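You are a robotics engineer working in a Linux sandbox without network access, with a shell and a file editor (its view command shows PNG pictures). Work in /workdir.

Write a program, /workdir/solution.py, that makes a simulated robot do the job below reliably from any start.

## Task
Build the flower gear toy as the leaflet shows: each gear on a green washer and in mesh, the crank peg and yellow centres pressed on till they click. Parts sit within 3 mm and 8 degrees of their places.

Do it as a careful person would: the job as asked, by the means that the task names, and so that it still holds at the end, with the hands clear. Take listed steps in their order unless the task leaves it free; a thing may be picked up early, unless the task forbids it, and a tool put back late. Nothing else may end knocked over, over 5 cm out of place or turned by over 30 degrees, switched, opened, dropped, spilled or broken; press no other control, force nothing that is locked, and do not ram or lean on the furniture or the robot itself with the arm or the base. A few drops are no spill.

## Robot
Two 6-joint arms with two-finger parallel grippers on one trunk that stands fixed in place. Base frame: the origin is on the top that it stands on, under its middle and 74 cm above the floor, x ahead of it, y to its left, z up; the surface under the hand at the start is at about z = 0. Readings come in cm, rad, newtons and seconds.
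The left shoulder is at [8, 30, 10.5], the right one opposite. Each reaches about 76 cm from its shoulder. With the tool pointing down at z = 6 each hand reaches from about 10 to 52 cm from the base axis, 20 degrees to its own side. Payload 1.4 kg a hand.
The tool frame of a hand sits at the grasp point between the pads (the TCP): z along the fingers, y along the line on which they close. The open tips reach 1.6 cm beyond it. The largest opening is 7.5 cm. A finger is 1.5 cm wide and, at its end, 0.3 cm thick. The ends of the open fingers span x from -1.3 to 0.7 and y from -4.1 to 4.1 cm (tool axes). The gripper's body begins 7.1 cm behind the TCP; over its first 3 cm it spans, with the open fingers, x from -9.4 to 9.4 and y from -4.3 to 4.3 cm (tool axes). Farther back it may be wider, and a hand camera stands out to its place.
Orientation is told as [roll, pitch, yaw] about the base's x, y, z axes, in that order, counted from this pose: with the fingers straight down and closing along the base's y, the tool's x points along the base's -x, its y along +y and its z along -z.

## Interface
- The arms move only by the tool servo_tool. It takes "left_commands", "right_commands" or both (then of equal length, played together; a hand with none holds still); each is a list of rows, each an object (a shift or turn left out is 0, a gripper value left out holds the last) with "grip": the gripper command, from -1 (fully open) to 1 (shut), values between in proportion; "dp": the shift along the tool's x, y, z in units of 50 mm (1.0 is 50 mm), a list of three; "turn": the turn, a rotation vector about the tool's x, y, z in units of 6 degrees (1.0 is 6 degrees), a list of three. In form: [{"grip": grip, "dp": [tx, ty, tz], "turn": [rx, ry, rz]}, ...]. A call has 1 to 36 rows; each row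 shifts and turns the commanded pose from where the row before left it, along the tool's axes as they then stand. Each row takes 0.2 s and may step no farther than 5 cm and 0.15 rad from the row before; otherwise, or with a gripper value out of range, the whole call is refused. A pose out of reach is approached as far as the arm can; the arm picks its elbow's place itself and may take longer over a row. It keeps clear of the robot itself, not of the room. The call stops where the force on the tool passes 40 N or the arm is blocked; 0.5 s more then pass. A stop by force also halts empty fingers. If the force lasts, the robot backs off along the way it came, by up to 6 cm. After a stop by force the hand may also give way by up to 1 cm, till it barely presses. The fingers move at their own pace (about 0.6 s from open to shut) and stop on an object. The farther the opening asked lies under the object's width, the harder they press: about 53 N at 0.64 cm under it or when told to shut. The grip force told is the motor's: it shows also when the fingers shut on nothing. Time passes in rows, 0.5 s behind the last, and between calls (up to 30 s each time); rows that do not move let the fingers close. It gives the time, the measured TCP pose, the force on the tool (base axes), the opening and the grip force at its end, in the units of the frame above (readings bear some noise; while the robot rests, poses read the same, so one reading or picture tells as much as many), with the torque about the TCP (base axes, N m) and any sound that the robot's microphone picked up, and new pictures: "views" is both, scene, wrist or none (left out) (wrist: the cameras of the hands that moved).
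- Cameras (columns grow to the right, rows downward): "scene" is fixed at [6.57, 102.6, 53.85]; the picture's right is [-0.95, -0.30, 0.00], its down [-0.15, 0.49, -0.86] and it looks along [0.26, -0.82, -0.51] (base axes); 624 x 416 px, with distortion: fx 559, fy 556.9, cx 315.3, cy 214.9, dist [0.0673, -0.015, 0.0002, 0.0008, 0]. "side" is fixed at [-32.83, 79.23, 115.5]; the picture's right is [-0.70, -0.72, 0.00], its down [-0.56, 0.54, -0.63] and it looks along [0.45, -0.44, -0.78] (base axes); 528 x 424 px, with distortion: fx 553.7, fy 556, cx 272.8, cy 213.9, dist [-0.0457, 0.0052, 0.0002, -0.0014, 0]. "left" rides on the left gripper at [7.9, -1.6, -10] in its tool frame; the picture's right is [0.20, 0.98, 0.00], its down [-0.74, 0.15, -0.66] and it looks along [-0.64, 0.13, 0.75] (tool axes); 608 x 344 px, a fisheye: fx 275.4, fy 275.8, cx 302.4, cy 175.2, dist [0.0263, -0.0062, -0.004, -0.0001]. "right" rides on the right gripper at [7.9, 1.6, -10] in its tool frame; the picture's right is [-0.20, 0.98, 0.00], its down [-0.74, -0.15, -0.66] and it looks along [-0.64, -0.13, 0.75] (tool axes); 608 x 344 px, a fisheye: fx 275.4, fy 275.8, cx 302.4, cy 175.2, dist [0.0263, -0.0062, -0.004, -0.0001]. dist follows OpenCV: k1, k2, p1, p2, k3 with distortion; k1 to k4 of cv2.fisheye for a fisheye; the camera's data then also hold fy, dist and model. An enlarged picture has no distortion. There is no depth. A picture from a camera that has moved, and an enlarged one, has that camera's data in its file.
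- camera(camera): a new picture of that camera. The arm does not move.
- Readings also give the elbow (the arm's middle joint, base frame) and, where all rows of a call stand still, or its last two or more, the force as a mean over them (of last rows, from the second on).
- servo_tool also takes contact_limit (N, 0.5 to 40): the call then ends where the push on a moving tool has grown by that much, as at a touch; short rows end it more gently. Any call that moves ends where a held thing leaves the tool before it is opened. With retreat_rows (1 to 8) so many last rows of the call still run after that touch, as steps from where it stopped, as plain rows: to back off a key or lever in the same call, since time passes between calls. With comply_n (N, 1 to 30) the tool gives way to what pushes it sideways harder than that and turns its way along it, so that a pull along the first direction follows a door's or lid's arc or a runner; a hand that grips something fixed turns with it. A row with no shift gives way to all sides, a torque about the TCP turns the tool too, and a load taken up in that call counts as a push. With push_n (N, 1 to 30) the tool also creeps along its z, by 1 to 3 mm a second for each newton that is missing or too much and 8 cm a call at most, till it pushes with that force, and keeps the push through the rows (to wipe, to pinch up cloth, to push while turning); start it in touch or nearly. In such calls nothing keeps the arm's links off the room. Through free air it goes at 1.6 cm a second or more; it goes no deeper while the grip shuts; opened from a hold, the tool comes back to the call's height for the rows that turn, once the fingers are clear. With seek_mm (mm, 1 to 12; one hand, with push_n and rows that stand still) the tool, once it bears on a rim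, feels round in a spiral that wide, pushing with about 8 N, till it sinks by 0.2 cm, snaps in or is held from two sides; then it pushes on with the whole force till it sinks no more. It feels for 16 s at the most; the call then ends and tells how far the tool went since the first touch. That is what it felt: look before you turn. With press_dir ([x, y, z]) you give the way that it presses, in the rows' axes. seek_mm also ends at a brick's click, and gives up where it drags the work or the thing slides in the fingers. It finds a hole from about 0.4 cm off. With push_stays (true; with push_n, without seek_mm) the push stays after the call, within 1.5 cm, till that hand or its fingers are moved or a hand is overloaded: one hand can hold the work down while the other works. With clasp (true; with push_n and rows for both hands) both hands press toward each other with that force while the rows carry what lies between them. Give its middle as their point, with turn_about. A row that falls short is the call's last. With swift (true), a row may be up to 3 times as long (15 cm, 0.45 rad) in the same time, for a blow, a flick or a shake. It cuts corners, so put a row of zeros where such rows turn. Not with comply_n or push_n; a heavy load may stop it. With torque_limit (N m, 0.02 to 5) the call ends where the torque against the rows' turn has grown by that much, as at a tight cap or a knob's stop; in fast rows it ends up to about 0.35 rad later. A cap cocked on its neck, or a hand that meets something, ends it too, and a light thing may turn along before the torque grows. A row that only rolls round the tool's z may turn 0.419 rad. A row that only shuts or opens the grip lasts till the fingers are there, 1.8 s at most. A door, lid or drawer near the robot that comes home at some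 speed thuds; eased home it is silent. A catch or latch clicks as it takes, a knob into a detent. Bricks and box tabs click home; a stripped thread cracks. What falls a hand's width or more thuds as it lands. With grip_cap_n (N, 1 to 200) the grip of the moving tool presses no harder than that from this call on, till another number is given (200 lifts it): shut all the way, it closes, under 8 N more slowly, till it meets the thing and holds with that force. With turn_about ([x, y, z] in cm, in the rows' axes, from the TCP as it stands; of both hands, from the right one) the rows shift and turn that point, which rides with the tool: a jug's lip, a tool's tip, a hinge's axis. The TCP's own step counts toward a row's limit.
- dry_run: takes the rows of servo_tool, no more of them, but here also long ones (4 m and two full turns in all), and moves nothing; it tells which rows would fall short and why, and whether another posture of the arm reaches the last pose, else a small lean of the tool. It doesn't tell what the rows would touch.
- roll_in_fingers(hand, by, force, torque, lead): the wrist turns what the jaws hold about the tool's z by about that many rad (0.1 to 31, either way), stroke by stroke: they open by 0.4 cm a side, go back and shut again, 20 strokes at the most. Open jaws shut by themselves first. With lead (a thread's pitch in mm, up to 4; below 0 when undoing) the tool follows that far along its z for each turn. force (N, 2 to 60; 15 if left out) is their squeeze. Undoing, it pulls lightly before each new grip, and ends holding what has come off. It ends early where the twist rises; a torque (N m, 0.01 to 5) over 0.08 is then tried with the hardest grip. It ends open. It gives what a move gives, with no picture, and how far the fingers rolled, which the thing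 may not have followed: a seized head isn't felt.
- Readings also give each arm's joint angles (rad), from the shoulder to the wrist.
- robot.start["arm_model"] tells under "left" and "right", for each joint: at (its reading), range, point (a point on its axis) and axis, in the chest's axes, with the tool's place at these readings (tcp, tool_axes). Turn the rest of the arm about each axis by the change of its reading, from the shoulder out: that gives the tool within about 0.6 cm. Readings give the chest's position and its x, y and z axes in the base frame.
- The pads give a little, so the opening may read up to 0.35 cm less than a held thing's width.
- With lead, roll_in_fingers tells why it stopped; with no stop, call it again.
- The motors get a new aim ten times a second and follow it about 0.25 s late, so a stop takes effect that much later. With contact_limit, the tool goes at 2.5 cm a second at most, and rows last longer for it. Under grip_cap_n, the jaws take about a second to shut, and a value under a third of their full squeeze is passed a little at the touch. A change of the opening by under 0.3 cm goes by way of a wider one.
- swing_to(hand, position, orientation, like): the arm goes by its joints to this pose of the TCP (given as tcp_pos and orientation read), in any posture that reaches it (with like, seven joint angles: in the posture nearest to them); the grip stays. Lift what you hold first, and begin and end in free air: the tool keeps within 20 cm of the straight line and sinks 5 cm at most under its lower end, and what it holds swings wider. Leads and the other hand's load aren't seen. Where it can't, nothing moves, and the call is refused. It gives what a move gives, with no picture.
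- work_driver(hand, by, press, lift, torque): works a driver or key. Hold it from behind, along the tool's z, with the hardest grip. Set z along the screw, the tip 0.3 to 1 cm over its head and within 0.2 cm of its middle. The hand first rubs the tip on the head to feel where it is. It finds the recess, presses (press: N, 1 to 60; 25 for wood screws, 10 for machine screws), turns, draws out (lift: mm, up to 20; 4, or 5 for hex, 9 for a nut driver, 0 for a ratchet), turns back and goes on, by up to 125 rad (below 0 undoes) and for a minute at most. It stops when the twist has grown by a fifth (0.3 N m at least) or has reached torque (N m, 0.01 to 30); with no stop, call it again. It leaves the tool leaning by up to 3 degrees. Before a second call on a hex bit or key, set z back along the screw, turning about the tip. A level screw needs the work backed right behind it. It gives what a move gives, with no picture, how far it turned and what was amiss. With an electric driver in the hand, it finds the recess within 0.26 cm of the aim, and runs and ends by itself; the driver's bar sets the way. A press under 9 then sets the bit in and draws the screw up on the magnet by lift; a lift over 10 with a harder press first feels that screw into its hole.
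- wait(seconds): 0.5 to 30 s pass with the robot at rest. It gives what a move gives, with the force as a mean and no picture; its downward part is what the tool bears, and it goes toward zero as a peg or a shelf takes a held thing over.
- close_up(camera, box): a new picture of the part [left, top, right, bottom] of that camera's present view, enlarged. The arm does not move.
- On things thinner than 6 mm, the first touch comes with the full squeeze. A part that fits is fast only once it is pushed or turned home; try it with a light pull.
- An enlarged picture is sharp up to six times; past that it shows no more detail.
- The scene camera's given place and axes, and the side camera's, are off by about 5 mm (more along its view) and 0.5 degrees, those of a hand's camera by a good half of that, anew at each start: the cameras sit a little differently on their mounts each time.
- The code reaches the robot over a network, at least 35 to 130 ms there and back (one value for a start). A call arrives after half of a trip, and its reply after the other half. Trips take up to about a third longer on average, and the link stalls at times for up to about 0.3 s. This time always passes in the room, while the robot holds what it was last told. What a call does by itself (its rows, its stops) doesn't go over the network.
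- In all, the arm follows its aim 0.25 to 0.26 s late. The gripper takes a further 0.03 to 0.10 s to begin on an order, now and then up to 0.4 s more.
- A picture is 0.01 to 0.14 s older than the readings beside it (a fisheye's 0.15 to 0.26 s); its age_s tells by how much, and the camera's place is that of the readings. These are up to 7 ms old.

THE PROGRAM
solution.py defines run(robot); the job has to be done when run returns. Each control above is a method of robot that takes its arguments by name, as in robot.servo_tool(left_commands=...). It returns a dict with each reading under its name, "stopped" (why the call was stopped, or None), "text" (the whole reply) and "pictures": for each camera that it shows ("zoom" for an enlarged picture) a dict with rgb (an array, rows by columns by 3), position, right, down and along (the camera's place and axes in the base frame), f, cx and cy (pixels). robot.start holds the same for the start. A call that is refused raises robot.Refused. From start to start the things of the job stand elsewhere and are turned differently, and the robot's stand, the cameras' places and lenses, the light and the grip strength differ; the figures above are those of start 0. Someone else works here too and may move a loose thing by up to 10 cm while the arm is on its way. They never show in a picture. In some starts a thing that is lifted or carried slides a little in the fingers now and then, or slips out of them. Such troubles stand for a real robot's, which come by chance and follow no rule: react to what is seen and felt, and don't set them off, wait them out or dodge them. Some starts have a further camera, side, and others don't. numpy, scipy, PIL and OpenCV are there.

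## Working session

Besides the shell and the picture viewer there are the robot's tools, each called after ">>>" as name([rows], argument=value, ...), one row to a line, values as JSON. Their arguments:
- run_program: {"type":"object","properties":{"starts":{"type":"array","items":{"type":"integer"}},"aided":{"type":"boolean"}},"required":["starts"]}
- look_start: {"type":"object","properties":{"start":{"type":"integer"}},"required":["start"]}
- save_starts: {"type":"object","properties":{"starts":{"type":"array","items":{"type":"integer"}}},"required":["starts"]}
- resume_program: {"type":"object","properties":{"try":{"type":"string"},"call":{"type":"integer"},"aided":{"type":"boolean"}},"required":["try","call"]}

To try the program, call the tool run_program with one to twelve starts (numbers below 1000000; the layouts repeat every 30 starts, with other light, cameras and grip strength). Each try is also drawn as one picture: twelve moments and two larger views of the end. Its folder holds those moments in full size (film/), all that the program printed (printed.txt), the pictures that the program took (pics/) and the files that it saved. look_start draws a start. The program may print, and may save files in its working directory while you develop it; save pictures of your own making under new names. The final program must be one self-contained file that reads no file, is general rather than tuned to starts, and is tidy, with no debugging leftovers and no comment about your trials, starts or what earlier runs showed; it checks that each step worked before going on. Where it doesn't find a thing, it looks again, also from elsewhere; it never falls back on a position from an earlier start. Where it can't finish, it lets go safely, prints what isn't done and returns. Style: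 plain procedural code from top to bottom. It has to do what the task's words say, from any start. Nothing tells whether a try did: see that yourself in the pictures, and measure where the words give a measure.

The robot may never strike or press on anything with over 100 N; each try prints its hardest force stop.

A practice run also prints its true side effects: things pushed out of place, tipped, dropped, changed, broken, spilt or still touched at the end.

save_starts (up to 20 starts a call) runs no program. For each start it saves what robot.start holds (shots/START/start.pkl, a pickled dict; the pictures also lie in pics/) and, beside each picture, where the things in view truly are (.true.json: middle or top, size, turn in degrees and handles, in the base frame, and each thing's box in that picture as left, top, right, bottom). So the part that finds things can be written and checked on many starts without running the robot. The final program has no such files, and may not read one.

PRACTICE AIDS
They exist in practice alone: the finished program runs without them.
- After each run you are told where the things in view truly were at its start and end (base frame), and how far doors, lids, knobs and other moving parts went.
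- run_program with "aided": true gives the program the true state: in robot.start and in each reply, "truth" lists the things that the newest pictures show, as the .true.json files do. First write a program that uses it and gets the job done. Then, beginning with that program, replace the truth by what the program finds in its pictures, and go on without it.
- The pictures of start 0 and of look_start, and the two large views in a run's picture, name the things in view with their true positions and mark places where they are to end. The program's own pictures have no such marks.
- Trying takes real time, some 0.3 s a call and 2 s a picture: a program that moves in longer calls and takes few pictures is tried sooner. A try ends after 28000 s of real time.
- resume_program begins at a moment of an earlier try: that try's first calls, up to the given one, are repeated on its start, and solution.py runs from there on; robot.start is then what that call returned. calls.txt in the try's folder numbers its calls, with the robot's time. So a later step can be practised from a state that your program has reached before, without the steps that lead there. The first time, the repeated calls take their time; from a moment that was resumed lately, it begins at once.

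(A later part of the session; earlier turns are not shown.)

```bash
cd /workdir && ls && ls src tmp | head -100 && cat tmp/mk.sh && wc -l src/*.py && cat src/a_head.py src/b_geom.py
```

```text
__pycache__
old
pics
runs
shots
solution.py
src
start0
tmp
src:
a_head.py
b_geom.py
c_vision.py
d_arm.py
e_sight.py
f_map.py
g_plan.py
h_job.py

tmp:
a.png
b.png
base.py
col.py
dbg.py
err.pkl
err.py
err2.py
fing.py
fing2.py
geo.py
geo2.py
geo3.py
kin.py
lay.png
lay.py
lays.py
mk.sh
mont.py
orc.py
orc2.py
orc3.py
reach.py
rect.py
s0.png
s1.png
shape.pkl
shape.py
shape2.py
sheet.py
sv.py
sv2.py
t.py
t1.py
t2.py
t3.py
t4.py
t5.py
tr.py
vis0.py
x1.py
x2.py
x3.py
x4.py
x5.py
#!/bin/bash
cd /workdir; cat src/[a-z]_*.py tmp/dbg.py "$@" > solution.py; python3 -m py_compile solution.py; python3 -m pyflakes solution.py 2>/dev/null | head
   67 src/a_head.py
  101 src/b_geom.py
  207 src/c_vision.py
  284 src/d_arm.py
  133 src/e_sight.py
  130 src/f_map.py
  202 src/g_plan.py
  370 src/h_job.py
 1494 total
"""Build the flower gear toy as its leaflet shows.

Lengths are in cm, angles in rad, poses are 4 x 4 matrices. The hand frame has its origin between the
fingertips, z up along the fingers, y along the closing line and x away from the hand's camera.
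"""
from types import SimpleNamespace

import cv2
import numpy as np
from scipy.spatial.transform import Rotation

# The toy. The board's frame lies on the table under its middle, with the green strip towards -y.
BOARD_HALF = (13.0, 6.6)
BOARD_TOP = 2.36
AXLES = np.array([[-8.011, -0.488], [-3.703, 2.204], [-0.094, -0.616], [3.611, 2.076], [8.011, -0.464]])
AXLE_SHOULDER = BOARD_TOP + 2.8
AXLE_TOP = BOARD_TOP + 3.44
GEARS = ('red', 'blue', 'pink', 'orange', 'purple')
TEETH = {'red': 12, 'blue': 8, 'pink': 10, 'orange': 8, 'purple': 12}
WASHER, CENTRE, PEG = 'green', 'yellow', 'teal'
HEIGHT = {WASHER: 0.9, CENTRE: 1.2, PEG: 3.4, **dict.fromkeys(GEARS, 1.9)}
RADIUS = {WASHER: 1.75, CENTRE: 1.0, PEG: 0.7, **{gear: n / 4 + 0.39 for gear, n in TEETH.items()}}
FOLDS = {WASHER: 5, CENTRE: 0, PEG: 0, **TEETH}
DISC = 0.8
STUD = (1.9, 0.25, 0.7)
STUD_TURN = np.pi / 12

# For each part: its width between the pads, the opening that goes round it, and how high it is gripped.
WIDTH = {WASHER: 3.3, CENTRE: 2.0, PEG: 1.4, **dict.fromkeys(GEARS, 2.0)}
OPENING = {WASHER: 5.0, CENTRE: 3.6, PEG: 3.2, **dict.fromkeys(GEARS, 3.0)}
PIN = {WASHER: AXLE_TOP - BOARD_TOP, CENTRE: AXLE_TOP - AXLE_SHOULDER, PEG: STUD[2],
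       **dict.fromkeys(GEARS, AXLE_TOP - BOARD_TOP - HEIGHT[WASHER])}
GRIP_LEVEL = {WASHER: 0.0, CENTRE: 0.0, PEG: 1.9, **dict.fromkeys(GEARS, DISC)}

# The leaflet's half width, height and backward lean, and the cells of the table's map.
LEAFLET = (21.0, 26.0, np.radians(30))
MAP_X, MAP_Y = np.arange(-30, 100, 0.5), np.arange(-90, 90, 0.5)

# Colours once the table's wood is balanced to WOOD: hue, its spread in degrees, least saturation.
WOOD = np.array([180.0, 143.0, 92.0])
HUES = {'red': (4, 9, 0.5), 'orange': (21, 8, 0.62), 'yellow': (50, 9, 0.5), 'green': (107, 27, 0.28),
        'teal': (160, 26, 0.2), 'blue': (224, 20, 0.28), 'purple': (274, 24, 0.22), 'pink': (342, 13, 0.28)}

# The robot.
HANDS = ('left', 'right')
JOINTS = [0, 1, 3, 4, 5, 6]
FLIP = np.diag([-1.0, 1.0, -1.0, 1.0])
FRICTION_LAG = np.array([4.0, 13.0, 7.5, 9.5, 7.0, 7.0]) / 1000
PLAY_WIDTH = np.array([3.3, 1.5, 1.5, 1.5, 1.5, 1.5]) / 1000
WIDEST = 7.5
TIP_CORNER = (-0.7, 0.16, -1.6)
TIP_MIDDLE = np.array([0.15, 0.0, -1.6])
FINGER_BACK = ([-1.6, -0.6, 1.5, 3.3, 4.5], [0.8, 1.3, 3.0, 6.0, 9.4])
MAST = (np.array([1.0, 0.0, 0.0]), np.array([-19.0, 0.0, 40.0]))
LEANS = np.radians([0, 10, 20, 32, 45, -14, -26])
SEARCH = [(0, 0), (0, 0), (0.13, 0), (-0.13, 0), (0, 0.13), (0, -0.13), (0.26, 0), (-0.26, 0)]

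# Hand poses as heading towards the middle, reach, height of the tips, turn towards the middle and lean.
PARKED = (-0.3, 21, 12, 0.0, 0.1)
SURVEY = [(0.25, 22, 14, 0.0, 0.05), (0.2, 23, 14, -1.3, 0.0), (0.7, 25, 14, 0.6, 0.0)]

# The estimator's state: the board, the part in view, the part in the hand, and five terms for each joint.
BOARD, PART, HELD = slice(0, 3), slice(3, 9), slice(9, 15)
OFFSET, DRIFT, SAG, PLAY, MOUNT = (slice(i, i + 6) for i in range(0, 30, 6))
DRIFT_SIZE = np.array([1.2, 1.0, 1.5, 2.0, 2.0, 2.0]) / 1000


# ---------------------------------------------------------------- geometry

def frame(rotation=np.eye(3), position=(0, 0, 0)):
    pose = np.zeros(np.shape(rotation)[:-2] + (4, 4))
    pose[..., :3, :3], pose[..., :3, 3], pose[..., 3, 3] = rotation, position, 1
    return pose


def spin(axis, angle):
    """Rotation matrices about the x, y or z axis (0, 1 or 2)."""
    i, j = (axis + 1) % 3, (axis + 2) % 3
    matrix = np.zeros(np.shape(angle) + (3, 3))
    matrix[..., axis, axis] = 1
    matrix[..., i, i] = matrix[..., j, j] = np.cos(angle)
    matrix[..., j, i], matrix[..., i, j] = np.sin(angle), -np.sin(angle)
    return matrix


def flat(x, y, z=0.0, yaw=0.0):
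    return frame(spin(2, yaw), (x, y, z))


def lifted(pose, height):
    return flat(0, 0, height) @ pose


def inverse(pose):
    return frame(pose[:3, :3].T, -pose[:3, :3].T @ pose[:3, 3])


def moved(pose, points):
    return np.asarray(points) @ pose[:3, :3].T + pose[:3, 3]


def twist(six):
    return frame(cv2.Rodrigues(np.array(six[3:], float))[0], six[:3])


def untwist(pose):
    return np.r_[pose[:3, 3], Rotation.from_matrix(pose[:3, :3]).as_rotvec()]


def yaw_of(pose):
    return np.arctan2(pose[1, 0], pose[0, 0])


def tilt_of(pose):
    return np.arccos(np.clip(pose[2, 2], -1, 1))


def wrapped(angle, period=2 * np.pi):
    return (angle + period / 2) % period - period / 2


def apart(a, b):
    return np.hypot(a[0] - b[0], a[1] - b[1])


def slopes(function, at, step=1e-5):
    """The Jacobian of a function, by differences."""
    value = function(at)
    return np.array([(function(at + step * unit) - value) / step for unit in np.eye(len(at))]).T


def ring(rx, ry, z, x=0.0, y=0.0, yaw=0.0, count=32):
    angle = np.arange(count) * 2 * np.pi / count
    return np.c_[rx * np.cos(angle) + x, ry * np.sin(angle) + y, np.full(count, z)] @ spin(2, yaw).T


def rounded_box(half, radius, z, y=0.0):
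    angle = np.concatenate([np.linspace(k, k + 1, 9) for k in range(4)]) * np.pi / 2
    corner = np.repeat([[1, 1], [-1, 1], [-1, -1], [1, -1]], 9, axis=0) * (np.array(half) - radius)
    return np.c_[corner + radius * np.c_[np.cos(angle), np.sin(angle)] + [0, y], np.full(36, z)]


def lathe(profile, rx=0.0, ry=0.0, **place):
    """A convex solid from (radius, height) pairs; rx and ry stretch it into an oval."""
    return np.vstack([ring(rx + r, ry + r, z, **place) for r, z in profile])


def shape_of(kind):
    """A thing as a list of convex solids: (colour, layer, corner points)."""
    if kind == 'board':
        strip = [rounded_box((5.985, 0.486), 0.02, z, -5.505) for z in (BOARD_TOP, BOARD_TOP + 0.2)]
        return [('white', 0, rounded_box(BOARD_HALF, 1.63, BOARD_TOP - 0.12)), ('green', 1, np.vstack(strip))]
    if kind == CENTRE:
        solids = [lathe([(0.835, 0), (1, 0.165), (1, 1.005), (0.853, 1.2)], count=64)]
    elif kind == PEG:
        solids = [lathe([(0.58, 0), (0.7, 0.12), (0.7, 3.28), (0.6, 3.38)], count=48)]
    elif kind == WASHER:
        petal = [(-0.2, 0), (0, 0.2), (0, 0.758), (-0.036, 0.836), (-0.119, 0.87)]
        solids = [lathe([(0.8, 0), (0.8, 0.8)])]
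        solids += [lathe(petal, 0.7, 0.669, x=1.042, yaw=k * 2 * np.pi / 5, count=24) for k in range(5)]
    else:
        n = TEETH[kind]
        tooth = [(-0.08, 0), (0, 0.08), (0, DISC - 0.05), (-0.05, DISC)]
        solids = [lathe([(n / 4 - 0.59, 0), (n / 4 - 0.59, DISC)], count=48), lathe([(1, DISC), (1, 1.9)], count=48)]
        solids += [lathe(tooth, 0.71, 0.329, x=RADIUS[kind] - 0.71, yaw=k * 2 * np.pi / n, count=20) for k in range(n)]
    return [(kind, 0, solid) for solid in solids]
```

```bash
cd /workdir && cat src/c_vision.py src/d_arm.py
```

```text
# ---------------------------------------------------------------- pictures

def camera_pose(picture):
    u, _, v = np.linalg.svd(np.c_[picture['right'], picture['down'], picture['along']])
    return frame(u @ v, picture['position'])


def pixels(picture, points):
    """Where points, given in the camera's frame, show in the picture."""
    x, y, z = np.moveaxis(points, -1, 0)
    k = picture.get('dist', np.zeros(5))
    if picture.get('model') == 'fisheye':
        r = np.maximum(np.hypot(x, y), 1e-9)
        angle = np.arctan2(r, z)
        square = np.minimum(angle ** 2, 1.7)
        scale = angle * (1 + square * (k[0] + square * (k[1] + square * (k[2] + square * k[3])))) / r
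        a, b = x * scale, y * scale
    else:
        a, b = x / np.maximum(z, 1e-3), y / np.maximum(z, 1e-3)
        square = np.minimum(a * a + b * b, 1.0)
        scale = 1 + square * (k[0] + square * (k[1] + square * k[4]))
        a, b = a * scale, b * scale
    return np.stack([picture['f'] * a + picture['cx'], picture.get('fy', picture['f']) * b + picture['cy']], -1)


def in_picture(picture, spots, margin=4):
    height, width = picture['rgb'].shape[:2]
    x, y = spots[..., 0], spots[..., 1]
    inside = (x > margin) & (x < width - 1 - margin) & (y > margin) & (y < height - 1 - margin)
    if picture.get('model') == 'fisheye':
        inside &= np.hypot(x - picture['cx'], y - picture['cy']) < 0.485 * width - margin
    return inside


def hsv_of(rgb):
    flat_rgb = np.clip(rgb, 0, None).astype(np.float32).reshape(1, -1, 3) / 255
    return cv2.cvtColor(flat_rgb, cv2.COLOR_RGB2HSV).reshape(rgb.shape)


def looks(colour, hsv):
    hue, saturation, value = np.moveaxis(hsv, -1, 0)
    if colour == 'white':
        return (saturation < 0.27) & (value > 0.4)
    if colour == 'dark':
        return (saturation < 0.52) & (saturation * value < 0.14) & (value < 0.4) | (value < 0.08)
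    if colour == 'wood':
        return (np.abs(hue - 34) < 7) & (saturation > 0.3) & (saturation < 0.68) & (value > 0.2)
    middle, spread, least = HUES[colour]
    return (np.abs(wrapped(hue - middle, 360)) < spread) & (saturation > least) & (value > 0.1)


def colour_gain(picture):
    """The gains that bring the table's wood to its usual colour."""
    hue, saturation, value = np.moveaxis(hsv_of(picture['rgb']), -1, 0)
    wood = (hue > 18) & (hue < 52) & (saturation > 0.28) & (saturation < 0.75) & (value > 0.3)
    return WOOD / np.median(picture['rgb'][wood], axis=0) if wood.mean() > 0.05 else np.ones(3)


def balanced(picture, gain=None):
    gain = colour_gain(picture) if gain is None else gain
    return {**picture, 'image': (picture['rgb'] * gain).astype(np.float32), 'gain': gain}


def sampled(picture, points):
    """The colours (HSV) at a grid of points in the camera's frame; black where they are out of view."""
    spots = pixels(picture, points)
    colours = cv2.remap(picture['image'], spots.astype(np.float32), None, cv2.INTER_LINEAR)
    return hsv_of(colours * (in_picture(picture, spots, 1) & (points[..., 2] > 0))[..., None])


def grid(xs, ys, z):
    return np.stack([*np.meshgrid(xs, ys), np.full((len(ys), len(xs)), z)], -1)


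def shadow_of(corners, eye, z=0.0):
    return eye[:2] + (corners[:, :2] - eye[:2]) * ((eye[2] - z) / (eye[2] - corners[:, 2]))[:, None]


def best_match(layers, templates):
    """The highest mean correlation of evidence layers with templates, and its cell counted from the middle."""
    scores = 0
    for layer, template in zip(layers, templates):
        within, beside = np.maximum(template, 0), np.maximum(-template, 0)
        weights = (within / within.sum() - beside / beside.sum()) / 2 / len(layers)
        scores = scores + cv2.matchTemplate(layer.astype(np.float32), weights.astype(np.float32), cv2.TM_CCORR)
    shifts = np.moveaxis(np.indices(scores.shape)[::-1], 0, -1) - np.array(scores.shape[::-1]) // 2
    best = np.argmax(scores - 0.02 * np.linalg.norm(shifts, axis=-1) / len(scores))
    return scores.flat[best], shifts.reshape(-1, 2)[best]


def locate(picture, shape, pose, slack, turns, cell=0.06):
    """Slide and turn a thing's silhouette over the picture near a pose: the best pose and its score, up to 1."""
    corners = np.vstack([solid[2] for solid in shape])
    eye, level = inverse(pose)[:3, 3], np.median(corners[:, 2])
    half = int(np.linalg.norm(shadow_of(corners, eye, level), axis=1).max() / cell) + 8
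    steps = np.arange(-half - int(slack / cell), half + int(slack / cell) + 1) * cell
    hsv = sampled(picture, moved(pose, grid(steps, steps, level)))
    colours = sorted({solid[0] for solid in shape})
    layers = [np.where(looks(colour, hsv), 1, np.where(looks('dark', hsv), 0, -1)) for colour in colours]
    rim = cv2.getStructuringElement(cv2.MORPH_ELLIPSE, (13, 13))
    best = (-1, pose)
    for turn in turns:
        masks = np.zeros((len(colours), 2 * half + 1, 2 * half + 1), np.uint8)
        for colour, _, solid in shape:
            shadow = shadow_of(solid @ spin(2, turn).T, eye, level) / cell + half
            hull = cv2.convexHull(np.round(shadow * 16).astype(np.int32))
            cv2.fillConvexPoly(masks[colours.index(colour)], hull, 1, shift=4)
        score, shift = best_match(layers, [2.0 * m - cv2.dilate(m, rim) - 0.8 * cv2.erode(m, rim) for m in masks])
        if score > best[0]:
            best = (score, pose @ flat(*shift * cell, 0, turn))
    return best[1], best[0]


def outline(shape, eye, step):
    """Points on a shape's silhouette as seen from eye: positions, tangents and colours."""
    hulls, samples = [], []
    for index, (_, _, corners) in enumerate(shape):
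        shadow = shadow_of(corners, eye)
        first = cv2.convexHull(shadow.astype(np.float32), returnPoints=False)[:, 0]
        second = np.roll(first, -1)
        side = shadow[second] - shadow[first]
        length = np.maximum(np.linalg.norm(side, axis=1), 1e-9)
        normal = np.c_[side[:, 1], -side[:, 0]] / length[:, None]
        hulls.append((normal, (normal * shadow[first]).sum(1)))
        walked = np.r_[0, np.cumsum(length)]
        stops = np.arange(step / 2, walked[-1], step)
        edge = np.searchsorted(walked, stops) - 1
        share = ((stops - walked[edge]) / length[edge])[:, None]
        along = corners[second[edge]] - corners[first[edge]]
        samples.append(np.c_[corners[first[edge]] + along * share, along,
                             shadow[first[edge]] + side[edge] * share, np.full(len(edge), index)])
    samples = np.vstack(samples)
    owner = samples[:, 8].astype(int)
    layer = np.array([solid[1] for solid in shape])[owner]
    free = np.ones(len(samples), bool)
    for index, (normal, bound) in enumerate(hulls):
        covered = (samples[:, 6:8] @ normal.T - bound).max(1) < 0.03
        free &= ~(covered & (owner != index) & (shape[index][1] >= layer))
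    return samples[free, :3], samples[free, 3:6], np.array([solid[0] for solid in shape])[owner[free]]


def edges(picture, pose, points, tangents, colours, reach):
    """Search across a predicted outline for the thing's edge: found or not, where, and the normals."""
    spot = pixels(picture, moved(pose, points))
    along = pixels(picture, moved(pose, points + tangents * 1e-3)) - spot
    along /= np.maximum(np.linalg.norm(along, axis=1), 1e-12)[:, None]
    normal = np.c_[-along[:, 1], along[:, 0]]
    offset = np.arange(-reach - 4, reach + 4.01, 0.5)
    line = spot[:, None] + normal[:, None] * offset[None, :, None]
    profile = sum(cv2.remap(picture['image'], (line + k * along[:, None]).astype(np.float32), None, cv2.INTER_CUBIC)
                  for k in (-1, 0, 1)) / 3
    change = np.roll(profile, -1, 1) - np.roll(profile, 1, 1)
    behind = np.roll(profile, -6, 1)
    brighter = (change * behind).sum(2) / np.maximum(np.linalg.norm(behind, axis=2), 1)
    shadow_proof = np.where(colours == 'white', 0.0, 0.96)[:, None]
    strength = np.sqrt(np.maximum((change ** 2).sum(2) - shadow_proof * brighter ** 2, 0))
    hsv = hsv_of(profile)
    fitting = np.zeros(strength.shape, bool)
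    for colour in set(colours):
        rows = colours == colour
        like = looks(colour, hsv[rows])
        ends = ~np.roll(like, -5, 1) | (colour == 'white') & (brighter[rows] < -15)
        fitting[rows] = np.roll(like, 5, 1) & ends
    dark = looks('dark', hsv)
    fitting &= ~np.roll(dark, -5, 1) & ~np.roll(dark, -7, 1) & (np.abs(offset) <= reach)
    fitting &= (strength >= np.roll(strength, 1, 1)) & (strength > np.roll(strength, -1, 1))
    score = np.where(fitting, strength * np.exp(-0.5 * (offset / reach) ** 2), 0)
    row, best = np.arange(len(spot)), np.clip(score.argmax(1), 1, len(offset) - 2)
    before, peak, after = (strength[row, best + k] for k in (-1, 0, 1))
    shift = offset[best] + np.clip(0.25 * (before - after) / np.minimum(before - 2 * peak + after, -1e-6), -1, 1)
    return (score[row, best] > 2.5) & in_picture(picture, spot), spot + normal * shift[:, None], normal


def fit(picture, shape, guess, doubt, start=None, reach=None):
    """Fit a shape's pose (in the camera's frame) to its edges, given a guess and that guess's covariance."""
    pose = guess if start is None else start
    scale = picture['f'] / np.linalg.norm(pose[:3, 3])
    size = max(np.abs(solid[2]).max() for solid in shape)
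    if reach is None:
        reach = 2.5 * np.sqrt(np.trace(doubt[:3, :3]) + size ** 2 * np.trace(doubt[3:, 3:]) / 2)
    widest = np.clip(reach * scale, 6, 36)
    trust, knowledge = np.linalg.inv(doubt), np.zeros((6, 6))
    result = SimpleNamespace(pose=pose, doubt=doubt, length=0.0, share=0.0)
    step = max(2.5 / scale, size / 60)
    for search in [*np.geomspace(widest, 3, 2 + int(np.log2(widest / 3) * 1.5)), 3]:
        if inverse(pose)[2, 3] < 4:
            return result
        points, tangents, colours = outline(shape, inverse(pose)[:3, 3], step)
        found, target, normal = edges(picture, pose, points, tangents, colours, search)
        if found.sum() < 12:
            return result

        def misses(six):
            return ((pixels(picture, moved(pose @ twist(six), points[found])) - target[found]) * normal[found]).sum(1)

        for _ in range(3):
            miss, jacobian = misses(np.zeros(6)), slopes(misses, np.zeros(6))
            noise = max(1.5 * np.median(np.abs(miss)), 0.2)
            weight = 1 / (1 + (miss / noise / 2) ** 2) ** 2 / noise ** 2 / 6
            knowledge = jacobian.T @ (jacobian * weight[:, None])
            pull = jacobian.T @ (weight * miss) + trust @ untwist(inverse(guess) @ pose)
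            pose = pose @ twist(-np.linalg.solve(knowledge + trust, pull))
    close = np.abs(miss) < max(0.7, 0.025 * scale)
    return SimpleNamespace(pose=pose, doubt=np.linalg.inv(knowledge + trust), length=close.sum() * step,
                           share=close.sum() / len(points), noise=noise)


# ---------------------------------------------------------------- the arms

def arm_of(start, hand, terms):
    """An arm's dimensions. In its plane a point is the complex number height + i * reach."""
    model = start['arm_model'][hand]
    sign = np.sign(model['axis'][0][2])

    def angles(reading):
        return (np.array(reading)[JOINTS] - [0, 0, 0, 0, np.pi / 2, 0]) * [sign, 1, 1, 1, -sign, -sign]

    arm = SimpleNamespace(name=hand, side=-sign, terms=terms, way=np.zeros(6), held=None, in_step=False,
                          parked=False, aimed=None, tips_seen=0, refused=[])
    q = angles(model['at'])
    arm.low, arm.high = np.sort([angles(ends) for ends in np.array(model['range']).T], axis=0)
    points = np.array(model['point'])[JOINTS] + start['chest position']
    axes = FLIP[:3, :3] @ model['tool_axes']
    pivot = points[5] + axes[2] * ((points[4] - points[5]) @ axes[2])
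    arm.base = np.r_[points[0, :2], 0]
    arm.tool = axes @ (np.array(model['tcp']) + start['chest position'] - pivot)
    chain = (np.vstack([points[1:4], pivot]) - arm.base) @ spin(2, q[0])
    chain = chain[:, 2] + 1j * chain[:, 0]
    arm.links = np.r_[chain[0], np.diff(chain) * np.exp(-1j * np.cumsum(q[1:4]))]
    arm.q = arm.aim = backward(arm, read_pose(start, hand))
    arm.lag = np.array([-FRICTION_LAG, FRICTION_LAG])
    arm.mount = inverse(read_pose(start, hand)) @ camera_pose(start['pictures'][hand])
    return arm


def read_pose(reply, hand):
    return frame(Rotation.from_euler('xyz', reply[hand + '_orientation']).as_matrix(), reply[hand + '_tcp_pos'])


def skeleton(arm, q):
    """Shoulder, elbow, wrist and the hand's pivot."""
    pitch = np.concatenate([np.zeros_like(q[..., :1]), np.cumsum(q[..., 1:4], -1)], -1)
    chain = np.cumsum(arm.links * np.exp(1j * pitch), -1)
    return arm.base + np.stack([chain.imag * np.cos(q[..., :1]), chain.imag * np.sin(q[..., :1]), chain.real], -1)


def forward(arm, q):
    rotation = spin(2, q[..., 0]) @ spin(1, q[..., 1:4].sum(-1) - np.pi) @ spin(0, q[..., 4]) @ spin(2, q[..., 5])
    return frame(rotation, skeleton(arm, q)[..., 3, :] + rotation @ arm.tool)


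def backward(arm, pose):
    """The joint angles for a hand pose; beyond the arm's reach the elbow is stretched."""
    pivot = pose[..., :3, 3] - pose[..., :3, :3] @ arm.tool - arm.base
    heading = np.arctan2(pivot[..., 1], pivot[..., 0])
    local = spin(2, -heading) @ pose[..., :3, :3]
    pitch = np.arctan2(local[..., 0, 2], local[..., 2, 2]) + np.pi
    shoulder, upper, fore, last = arm.links
    span = pivot[..., 2] + 1j * np.hypot(pivot[..., 0], pivot[..., 1]) - shoulder - last * np.exp(1j * pitch)
    cosine = (np.abs(span) ** 2 - abs(upper) ** 2 - abs(fore) ** 2) / (2 * abs(upper) * abs(fore))
    elbow = np.arccos(np.clip(cosine, -1, 1)) + np.angle(upper / fore)
    lift = np.angle(span / (upper + fore * np.exp(1j * elbow)))
    return np.stack([heading, lift, elbow, pitch - lift - elbow, -np.arcsin(np.clip(local[..., 1, 2], -1, 1)),
                     np.arctan2(local[..., 1, 0], local[..., 1, 1])], -1)


def hand_at(point, yaw, lean):
    """The hand leaning towards its camera's side, the pads astride a point that is level with their lowest corner."""
    corner = TIP_CORNER[0] if lean >= 0 else 0.8
    ahead = frame(position=((corner - 0.15) * np.cos(lean) ** 3, 0, 0))
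    return frame(spin(2, yaw), point) @ ahead @ frame(spin(1, -lean)) @ frame(position=(-corner, 0, -TIP_CORNER[2]))


def stance(arm, heading, reach, height, turn, lean):
    heading, turn = -arm.side * heading, -arm.side * turn
    return hand_at(arm.base + [reach * np.cos(heading), reach * np.sin(heading), height], heading + turn, lean)


# ---------------------------------------------------------------- the estimator

def begin(robot):
    job = SimpleNamespace(robot=robot, state=np.zeros(75), part=np.eye(4), grip=np.eye(4), sounds=[])
    job.loose, job.built, job.leaflet, job.walls = [], [], None, np.full((len(MAP_Y), len(MAP_X)), 99.0)
    job.arms = [arm_of(robot.start, hand, slice(15 + 30 * i, 45 + 30 * i)) for i, hand in enumerate(HANDS)]
    spread = np.r_[[0.05] * 6, DRIFT_SIZE, [0.01] * 6, [0.002] * 6, [0.4] * 3, [0.006] * 3]
    job.doubt = np.diag(np.r_[[1.0] * 15, spread, spread] ** 2)
    for arm in job.arms:
        job.state[arm.terms][PLAY] = -PLAY_WIDTH * [1, 0.3, 0.3, 0.7, 0.7, 0.5]
    job.shapes = {kind: shape_of(kind) for kind in ('board', *HEIGHT)}
    take(job, robot.start)
    return job


def bend(arm, state, q, way):
    """How far the links stand from what the motors read: offsets, sag under weight and play."""
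    terms = state[arm.terms]
    pitch = np.r_[0, np.cumsum(q[1:4])]
    reach = (arm.links * np.exp(1j * pitch)).imag
    lever = np.cumsum(reach[::-1])[::-1] - arm.tool[2] * np.sin(pitch[3])
    load = np.r_[0, lever[1:], -arm.tool[2] * np.sin(q[4]), 0] / 30
    return terms[OFFSET] + terms[DRIFT] + terms[SAG] * load + terms[PLAY] * way


def true_angles(job, arm):
    return arm.q + bend(arm, job.state, arm.q, arm.way)


def pose_of(job, what, arm=None, state=None):
    """The estimated pose of the board, a part on the table or the board, or an arm's hand, eye or held part."""
    state = job.state if state is None else state
    if what == 'board':
        return flat(*state[BOARD][:2], 0, state[BOARD][2])
    if what in ('loose', 'mounted'):
        return (np.eye(4) if what == 'loose' else pose_of(job, 'board', arm, state)) @ job.part @ twist(state[PART])
    hand = forward(arm, arm.q + bend(arm, state, arm.q, arm.way))
    if what == 'eye':
        return hand @ arm.mount @ twist(state[arm.terms][MOUNT])
    return hand @ job.grip @ twist(state[HELD]) if what == 'held' else hand


def seen(job, what, arm, state=None):
    """A pose in the frame of an arm's camera."""
    return inverse(pose_of(job, 'eye', arm, state)) @ pose_of(job, what, arm, state)


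def forget(job, slot, value, spread):
    job.state[slot] = value
    job.doubt[slot, :] = job.doubt[:, slot] = 0
    job.doubt[slot, slot] = np.diag(np.square(spread))


def let_drift(job, arm, kept):
    """Keep only a share of what is known of the drift of an arm's joints."""
    drift = np.arange(len(job.state))[arm.terms][DRIFT]
    job.state[drift] *= kept
    job.doubt[drift, :] *= kept
    job.doubt[:, drift] *= kept
    job.doubt[drift, drift] += (1 - kept ** 2) * DRIFT_SIZE ** 2


def correct(job, misses, noise):
    """An iterated Kalman step that drives misses(state), whose covariance is noise, towards zero."""
    state = job.state
    for _ in range(3):
        jacobian = slopes(misses, state)
        gain = job.doubt @ jacobian.T @ np.linalg.inv(jacobian @ job.doubt @ jacobian.T + noise)
        before, state = state, job.state - gain @ (misses(state) + jacobian @ (job.state - state))
        if np.abs(jacobian @ (state - before)).max() < 0.1 and np.abs(state - before)[15:].max() < 0.01:
            break
    keep = np.eye(len(state)) - gain @ jacobian
    job.state, job.doubt = state, keep @ job.doubt @ keep.T + gain @ noise @ gain.T


def expected(job, what, arm):
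    """The pose in which a hand's camera should see a thing, and its covariance."""
    guess = seen(job, what, arm)
    jacobian = slopes(lambda state: untwist(inverse(guess) @ seen(job, what, arm, state)), job.state)
    return guess, jacobian @ job.doubt @ jacobian.T + np.eye(6) * 1e-8


def absorb(job, what, arm, guess, doubt, found, floor):
    """Take a fit that was made with (guess, doubt) as its prior into the state."""
    noise = np.linalg.inv(np.linalg.inv(found.doubt) - np.linalg.inv(doubt) + np.eye(6) * 1e-3)
    beyond = noise @ np.linalg.solve(doubt, untwist(inverse(guess) @ found.pose))
    correct(job, lambda state: untwist(inverse(found.pose) @ seen(job, what, arm, state)) - beyond, noise + floor)


# ---------------------------------------------------------------- motion

def take(job, reply):
    """Take in a reply's readings."""
    job.reply = reply
    job.sounds += [sound for sound in ('pop', 'snap', 'click') if sound in str(reply.get('heard'))]
    for arm in job.arms:
        q = backward(arm, read_pose(reply, arm.name))
        change = q - arm.q
        arm.q, arm.way = q, np.clip(arm.way + change / PLAY_WIDTH, -1, 1)
        arm.opening = reply[arm.name + '_grip_width']
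        if np.abs(change).max() > 1e-3:
            let_drift(job, arm, 0.9 * np.exp(-np.abs(change).max() / 0.3))
        if arm.name in reply.get('pictures', {}):
            arm.picture = balanced(reply['pictures'][arm.name])


def aim_for(job, arm, true, way):
    """The joint aim that brings the links to true angles when each joint arrives turning the given way."""
    reading = true - bend(arm, job.state, true - bend(arm, job.state, true, way), way)
    return reading + np.abs(way) * np.where(way > 0, arm.lag[1], arm.lag[0])


def row_between(start, end):
    step = untwist(inverse(start @ FLIP) @ end @ FLIP)
    return {'dp': (step[:3] / 5).tolist(), 'turn': (np.degrees(step[3:]) / 6).tolist()}


def steer(job, arm, aims, pace=3.0, rest=0, opening=None, look=False, **options):
    """Go through joint aims, pace cm a row at most. Returns False if the move was stopped."""
    poses = [forward(arm, arm.aim)]
    for start, end in zip([arm.aim, *aims], aims):
        step = untwist(inverse(forward(arm, start)) @ forward(arm, end))
        count = int(np.ceil(max(np.linalg.norm(step[:3]) / pace, np.linalg.norm(step[3:]) / 0.125, 0.5)))
        while True:
            between = forward(arm, np.linspace(start, end, count + 1))
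            steps = np.array([untwist(inverse(a) @ b) for a, b in zip(between, between[1:])]).reshape(-1, 2, 3)
            if (np.linalg.norm(steps, axis=2) < [4.9, 0.145]).all():
                break
            count += 1
        poses += list(between[1:])
    poses += poses[-1:] * (rest + 2 * look)
    rows = [row_between(a, b) for a, b in zip(poses, poses[1:])]
    if opening is not None:
        rows[0]['grip'] = float(np.clip(1 - 2 * opening / WIDEST, -1, 1))
    for first in range(0, len(rows), 36):
        views = 'wrist' if look and first + 36 >= len(rows) else 'none'
        take(job, job.robot.servo_tool(**{arm.name + '_commands': rows[first:first + 36]}, views=views, **options))
        trace('call', job, arm, aims[-1] if aims else arm.aim)
        if job.reply['stopped']:
            arm.aim, arm.in_step = arm.q, False
            return False
    arm.aim = aims[-1] if aims else arm.aim
    return True


def follow(job, arm, path, **options):
    """Go through true joint angles."""
    ways = np.clip(np.diff([true_angles(job, arm), *path], axis=0) / 0.004, -1, 1)
    if not steer(job, arm, [aim_for(job, arm, true, way) for true, way in zip(path, ways)], **options):
        return False
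    arm.way = np.where(np.abs(ways[-1]) == 1, ways[-1], arm.way)
    return True


def line(job, arm, pose):
    """True joint angles along the straight line from the hand to a pose."""
    hand = pose_of(job, 'hand', arm)
    step = untwist(inverse(hand) @ pose)
    count = 1 + int(np.linalg.norm(step[:3]) / 1.5 + np.linalg.norm(step[3:]) / 0.12)
    return [backward(arm, hand @ twist(step * (k + 1) / count)) for k in range(count)]


def sinking(arm, pose):
    """The way each joint turns as the hand sinks to a pose."""
    return np.where(backward(arm, pose) - backward(arm, lifted(pose, 1)) < -1e-3, -1, 1)


def settle(job, arm, pose, **options):
    """Come down to a pose so that every joint arrives from a known side, and learn how far each one lags."""
    way = sinking(arm, pose)
    before = aim_for(job, arm, backward(arm, lifted(pose, 0.3)) - way * 0.006, -way)
    aim = aim_for(job, arm, backward(arm, pose), way)
    if not steer(job, arm, [before, before, (before + 2 * aim) / 3, aim], **{'rest': 1, **options}):
        return False
    arm.way, sides = way.astype(float), ((way + 1) // 2, range(6))
    if np.abs(aim - arm.q - arm.lag[sides]).max() < 0.014:
        arm.lag[sides] += 0.25 * (aim - arm.q - arm.lag[sides])
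    return True


def sink(job, arm, pose, pace=0.4, **options):
    """Go on straight down from a pose that the hand has settled at."""
    return steer(job, arm, [aim_for(job, arm, backward(arm, pose), sinking(arm, pose))], pace=pace, rest=2, **options)


def rise(job, arm, height, **options):
    """Go straight up, as far as that is within reach."""
    path = [q for q in line(job, arm, lifted(pose_of(job, 'hand', arm), height)) if within_reach(job, arm, q, 0.04)]
    return follow(job, arm, path or [true_angles(job, arm)], pace=1.0, **options)


def within_reach(job, arm, q, margin=0.07):
    reading = q - job.state[arm.terms][OFFSET]
    return (np.minimum(reading - arm.low, arm.high - reading).min(-1) > margin) & (reading[..., 2] > 0.35)


def get_in_step(job, arm):
    """Set the commanded pose anew, since rows only add to it. The hand has to be in free air."""
    pose = forward(arm, arm.aim)
    take(job, job.robot.swing_to(hand=arm.name, position=pose[:3, 3].tolist(),
                                 orientation=Rotation.from_matrix(pose[:3, :3]).as_euler('xyz').tolist()))
    arm.in_step = True


def close_up(job, arm, point, half):
    """An enlarged picture round a point, given in the camera's frame, at least half cm to each side."""
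    height, width = arm.picture['rgb'].shape[:2]
    size = int(np.clip(half * arm.picture['f'] / np.linalg.norm(point), 52, height // 2))
    x, y = np.clip(pixels(arm.picture, point), size, [width - size, height - size]).astype(int).tolist()
    reply = job.robot.close_up(camera=arm.name, box=[x - size, y - size, x + size, y + size])
    return balanced(reply['pictures']['zoom'], arm.picture['gain'])
```

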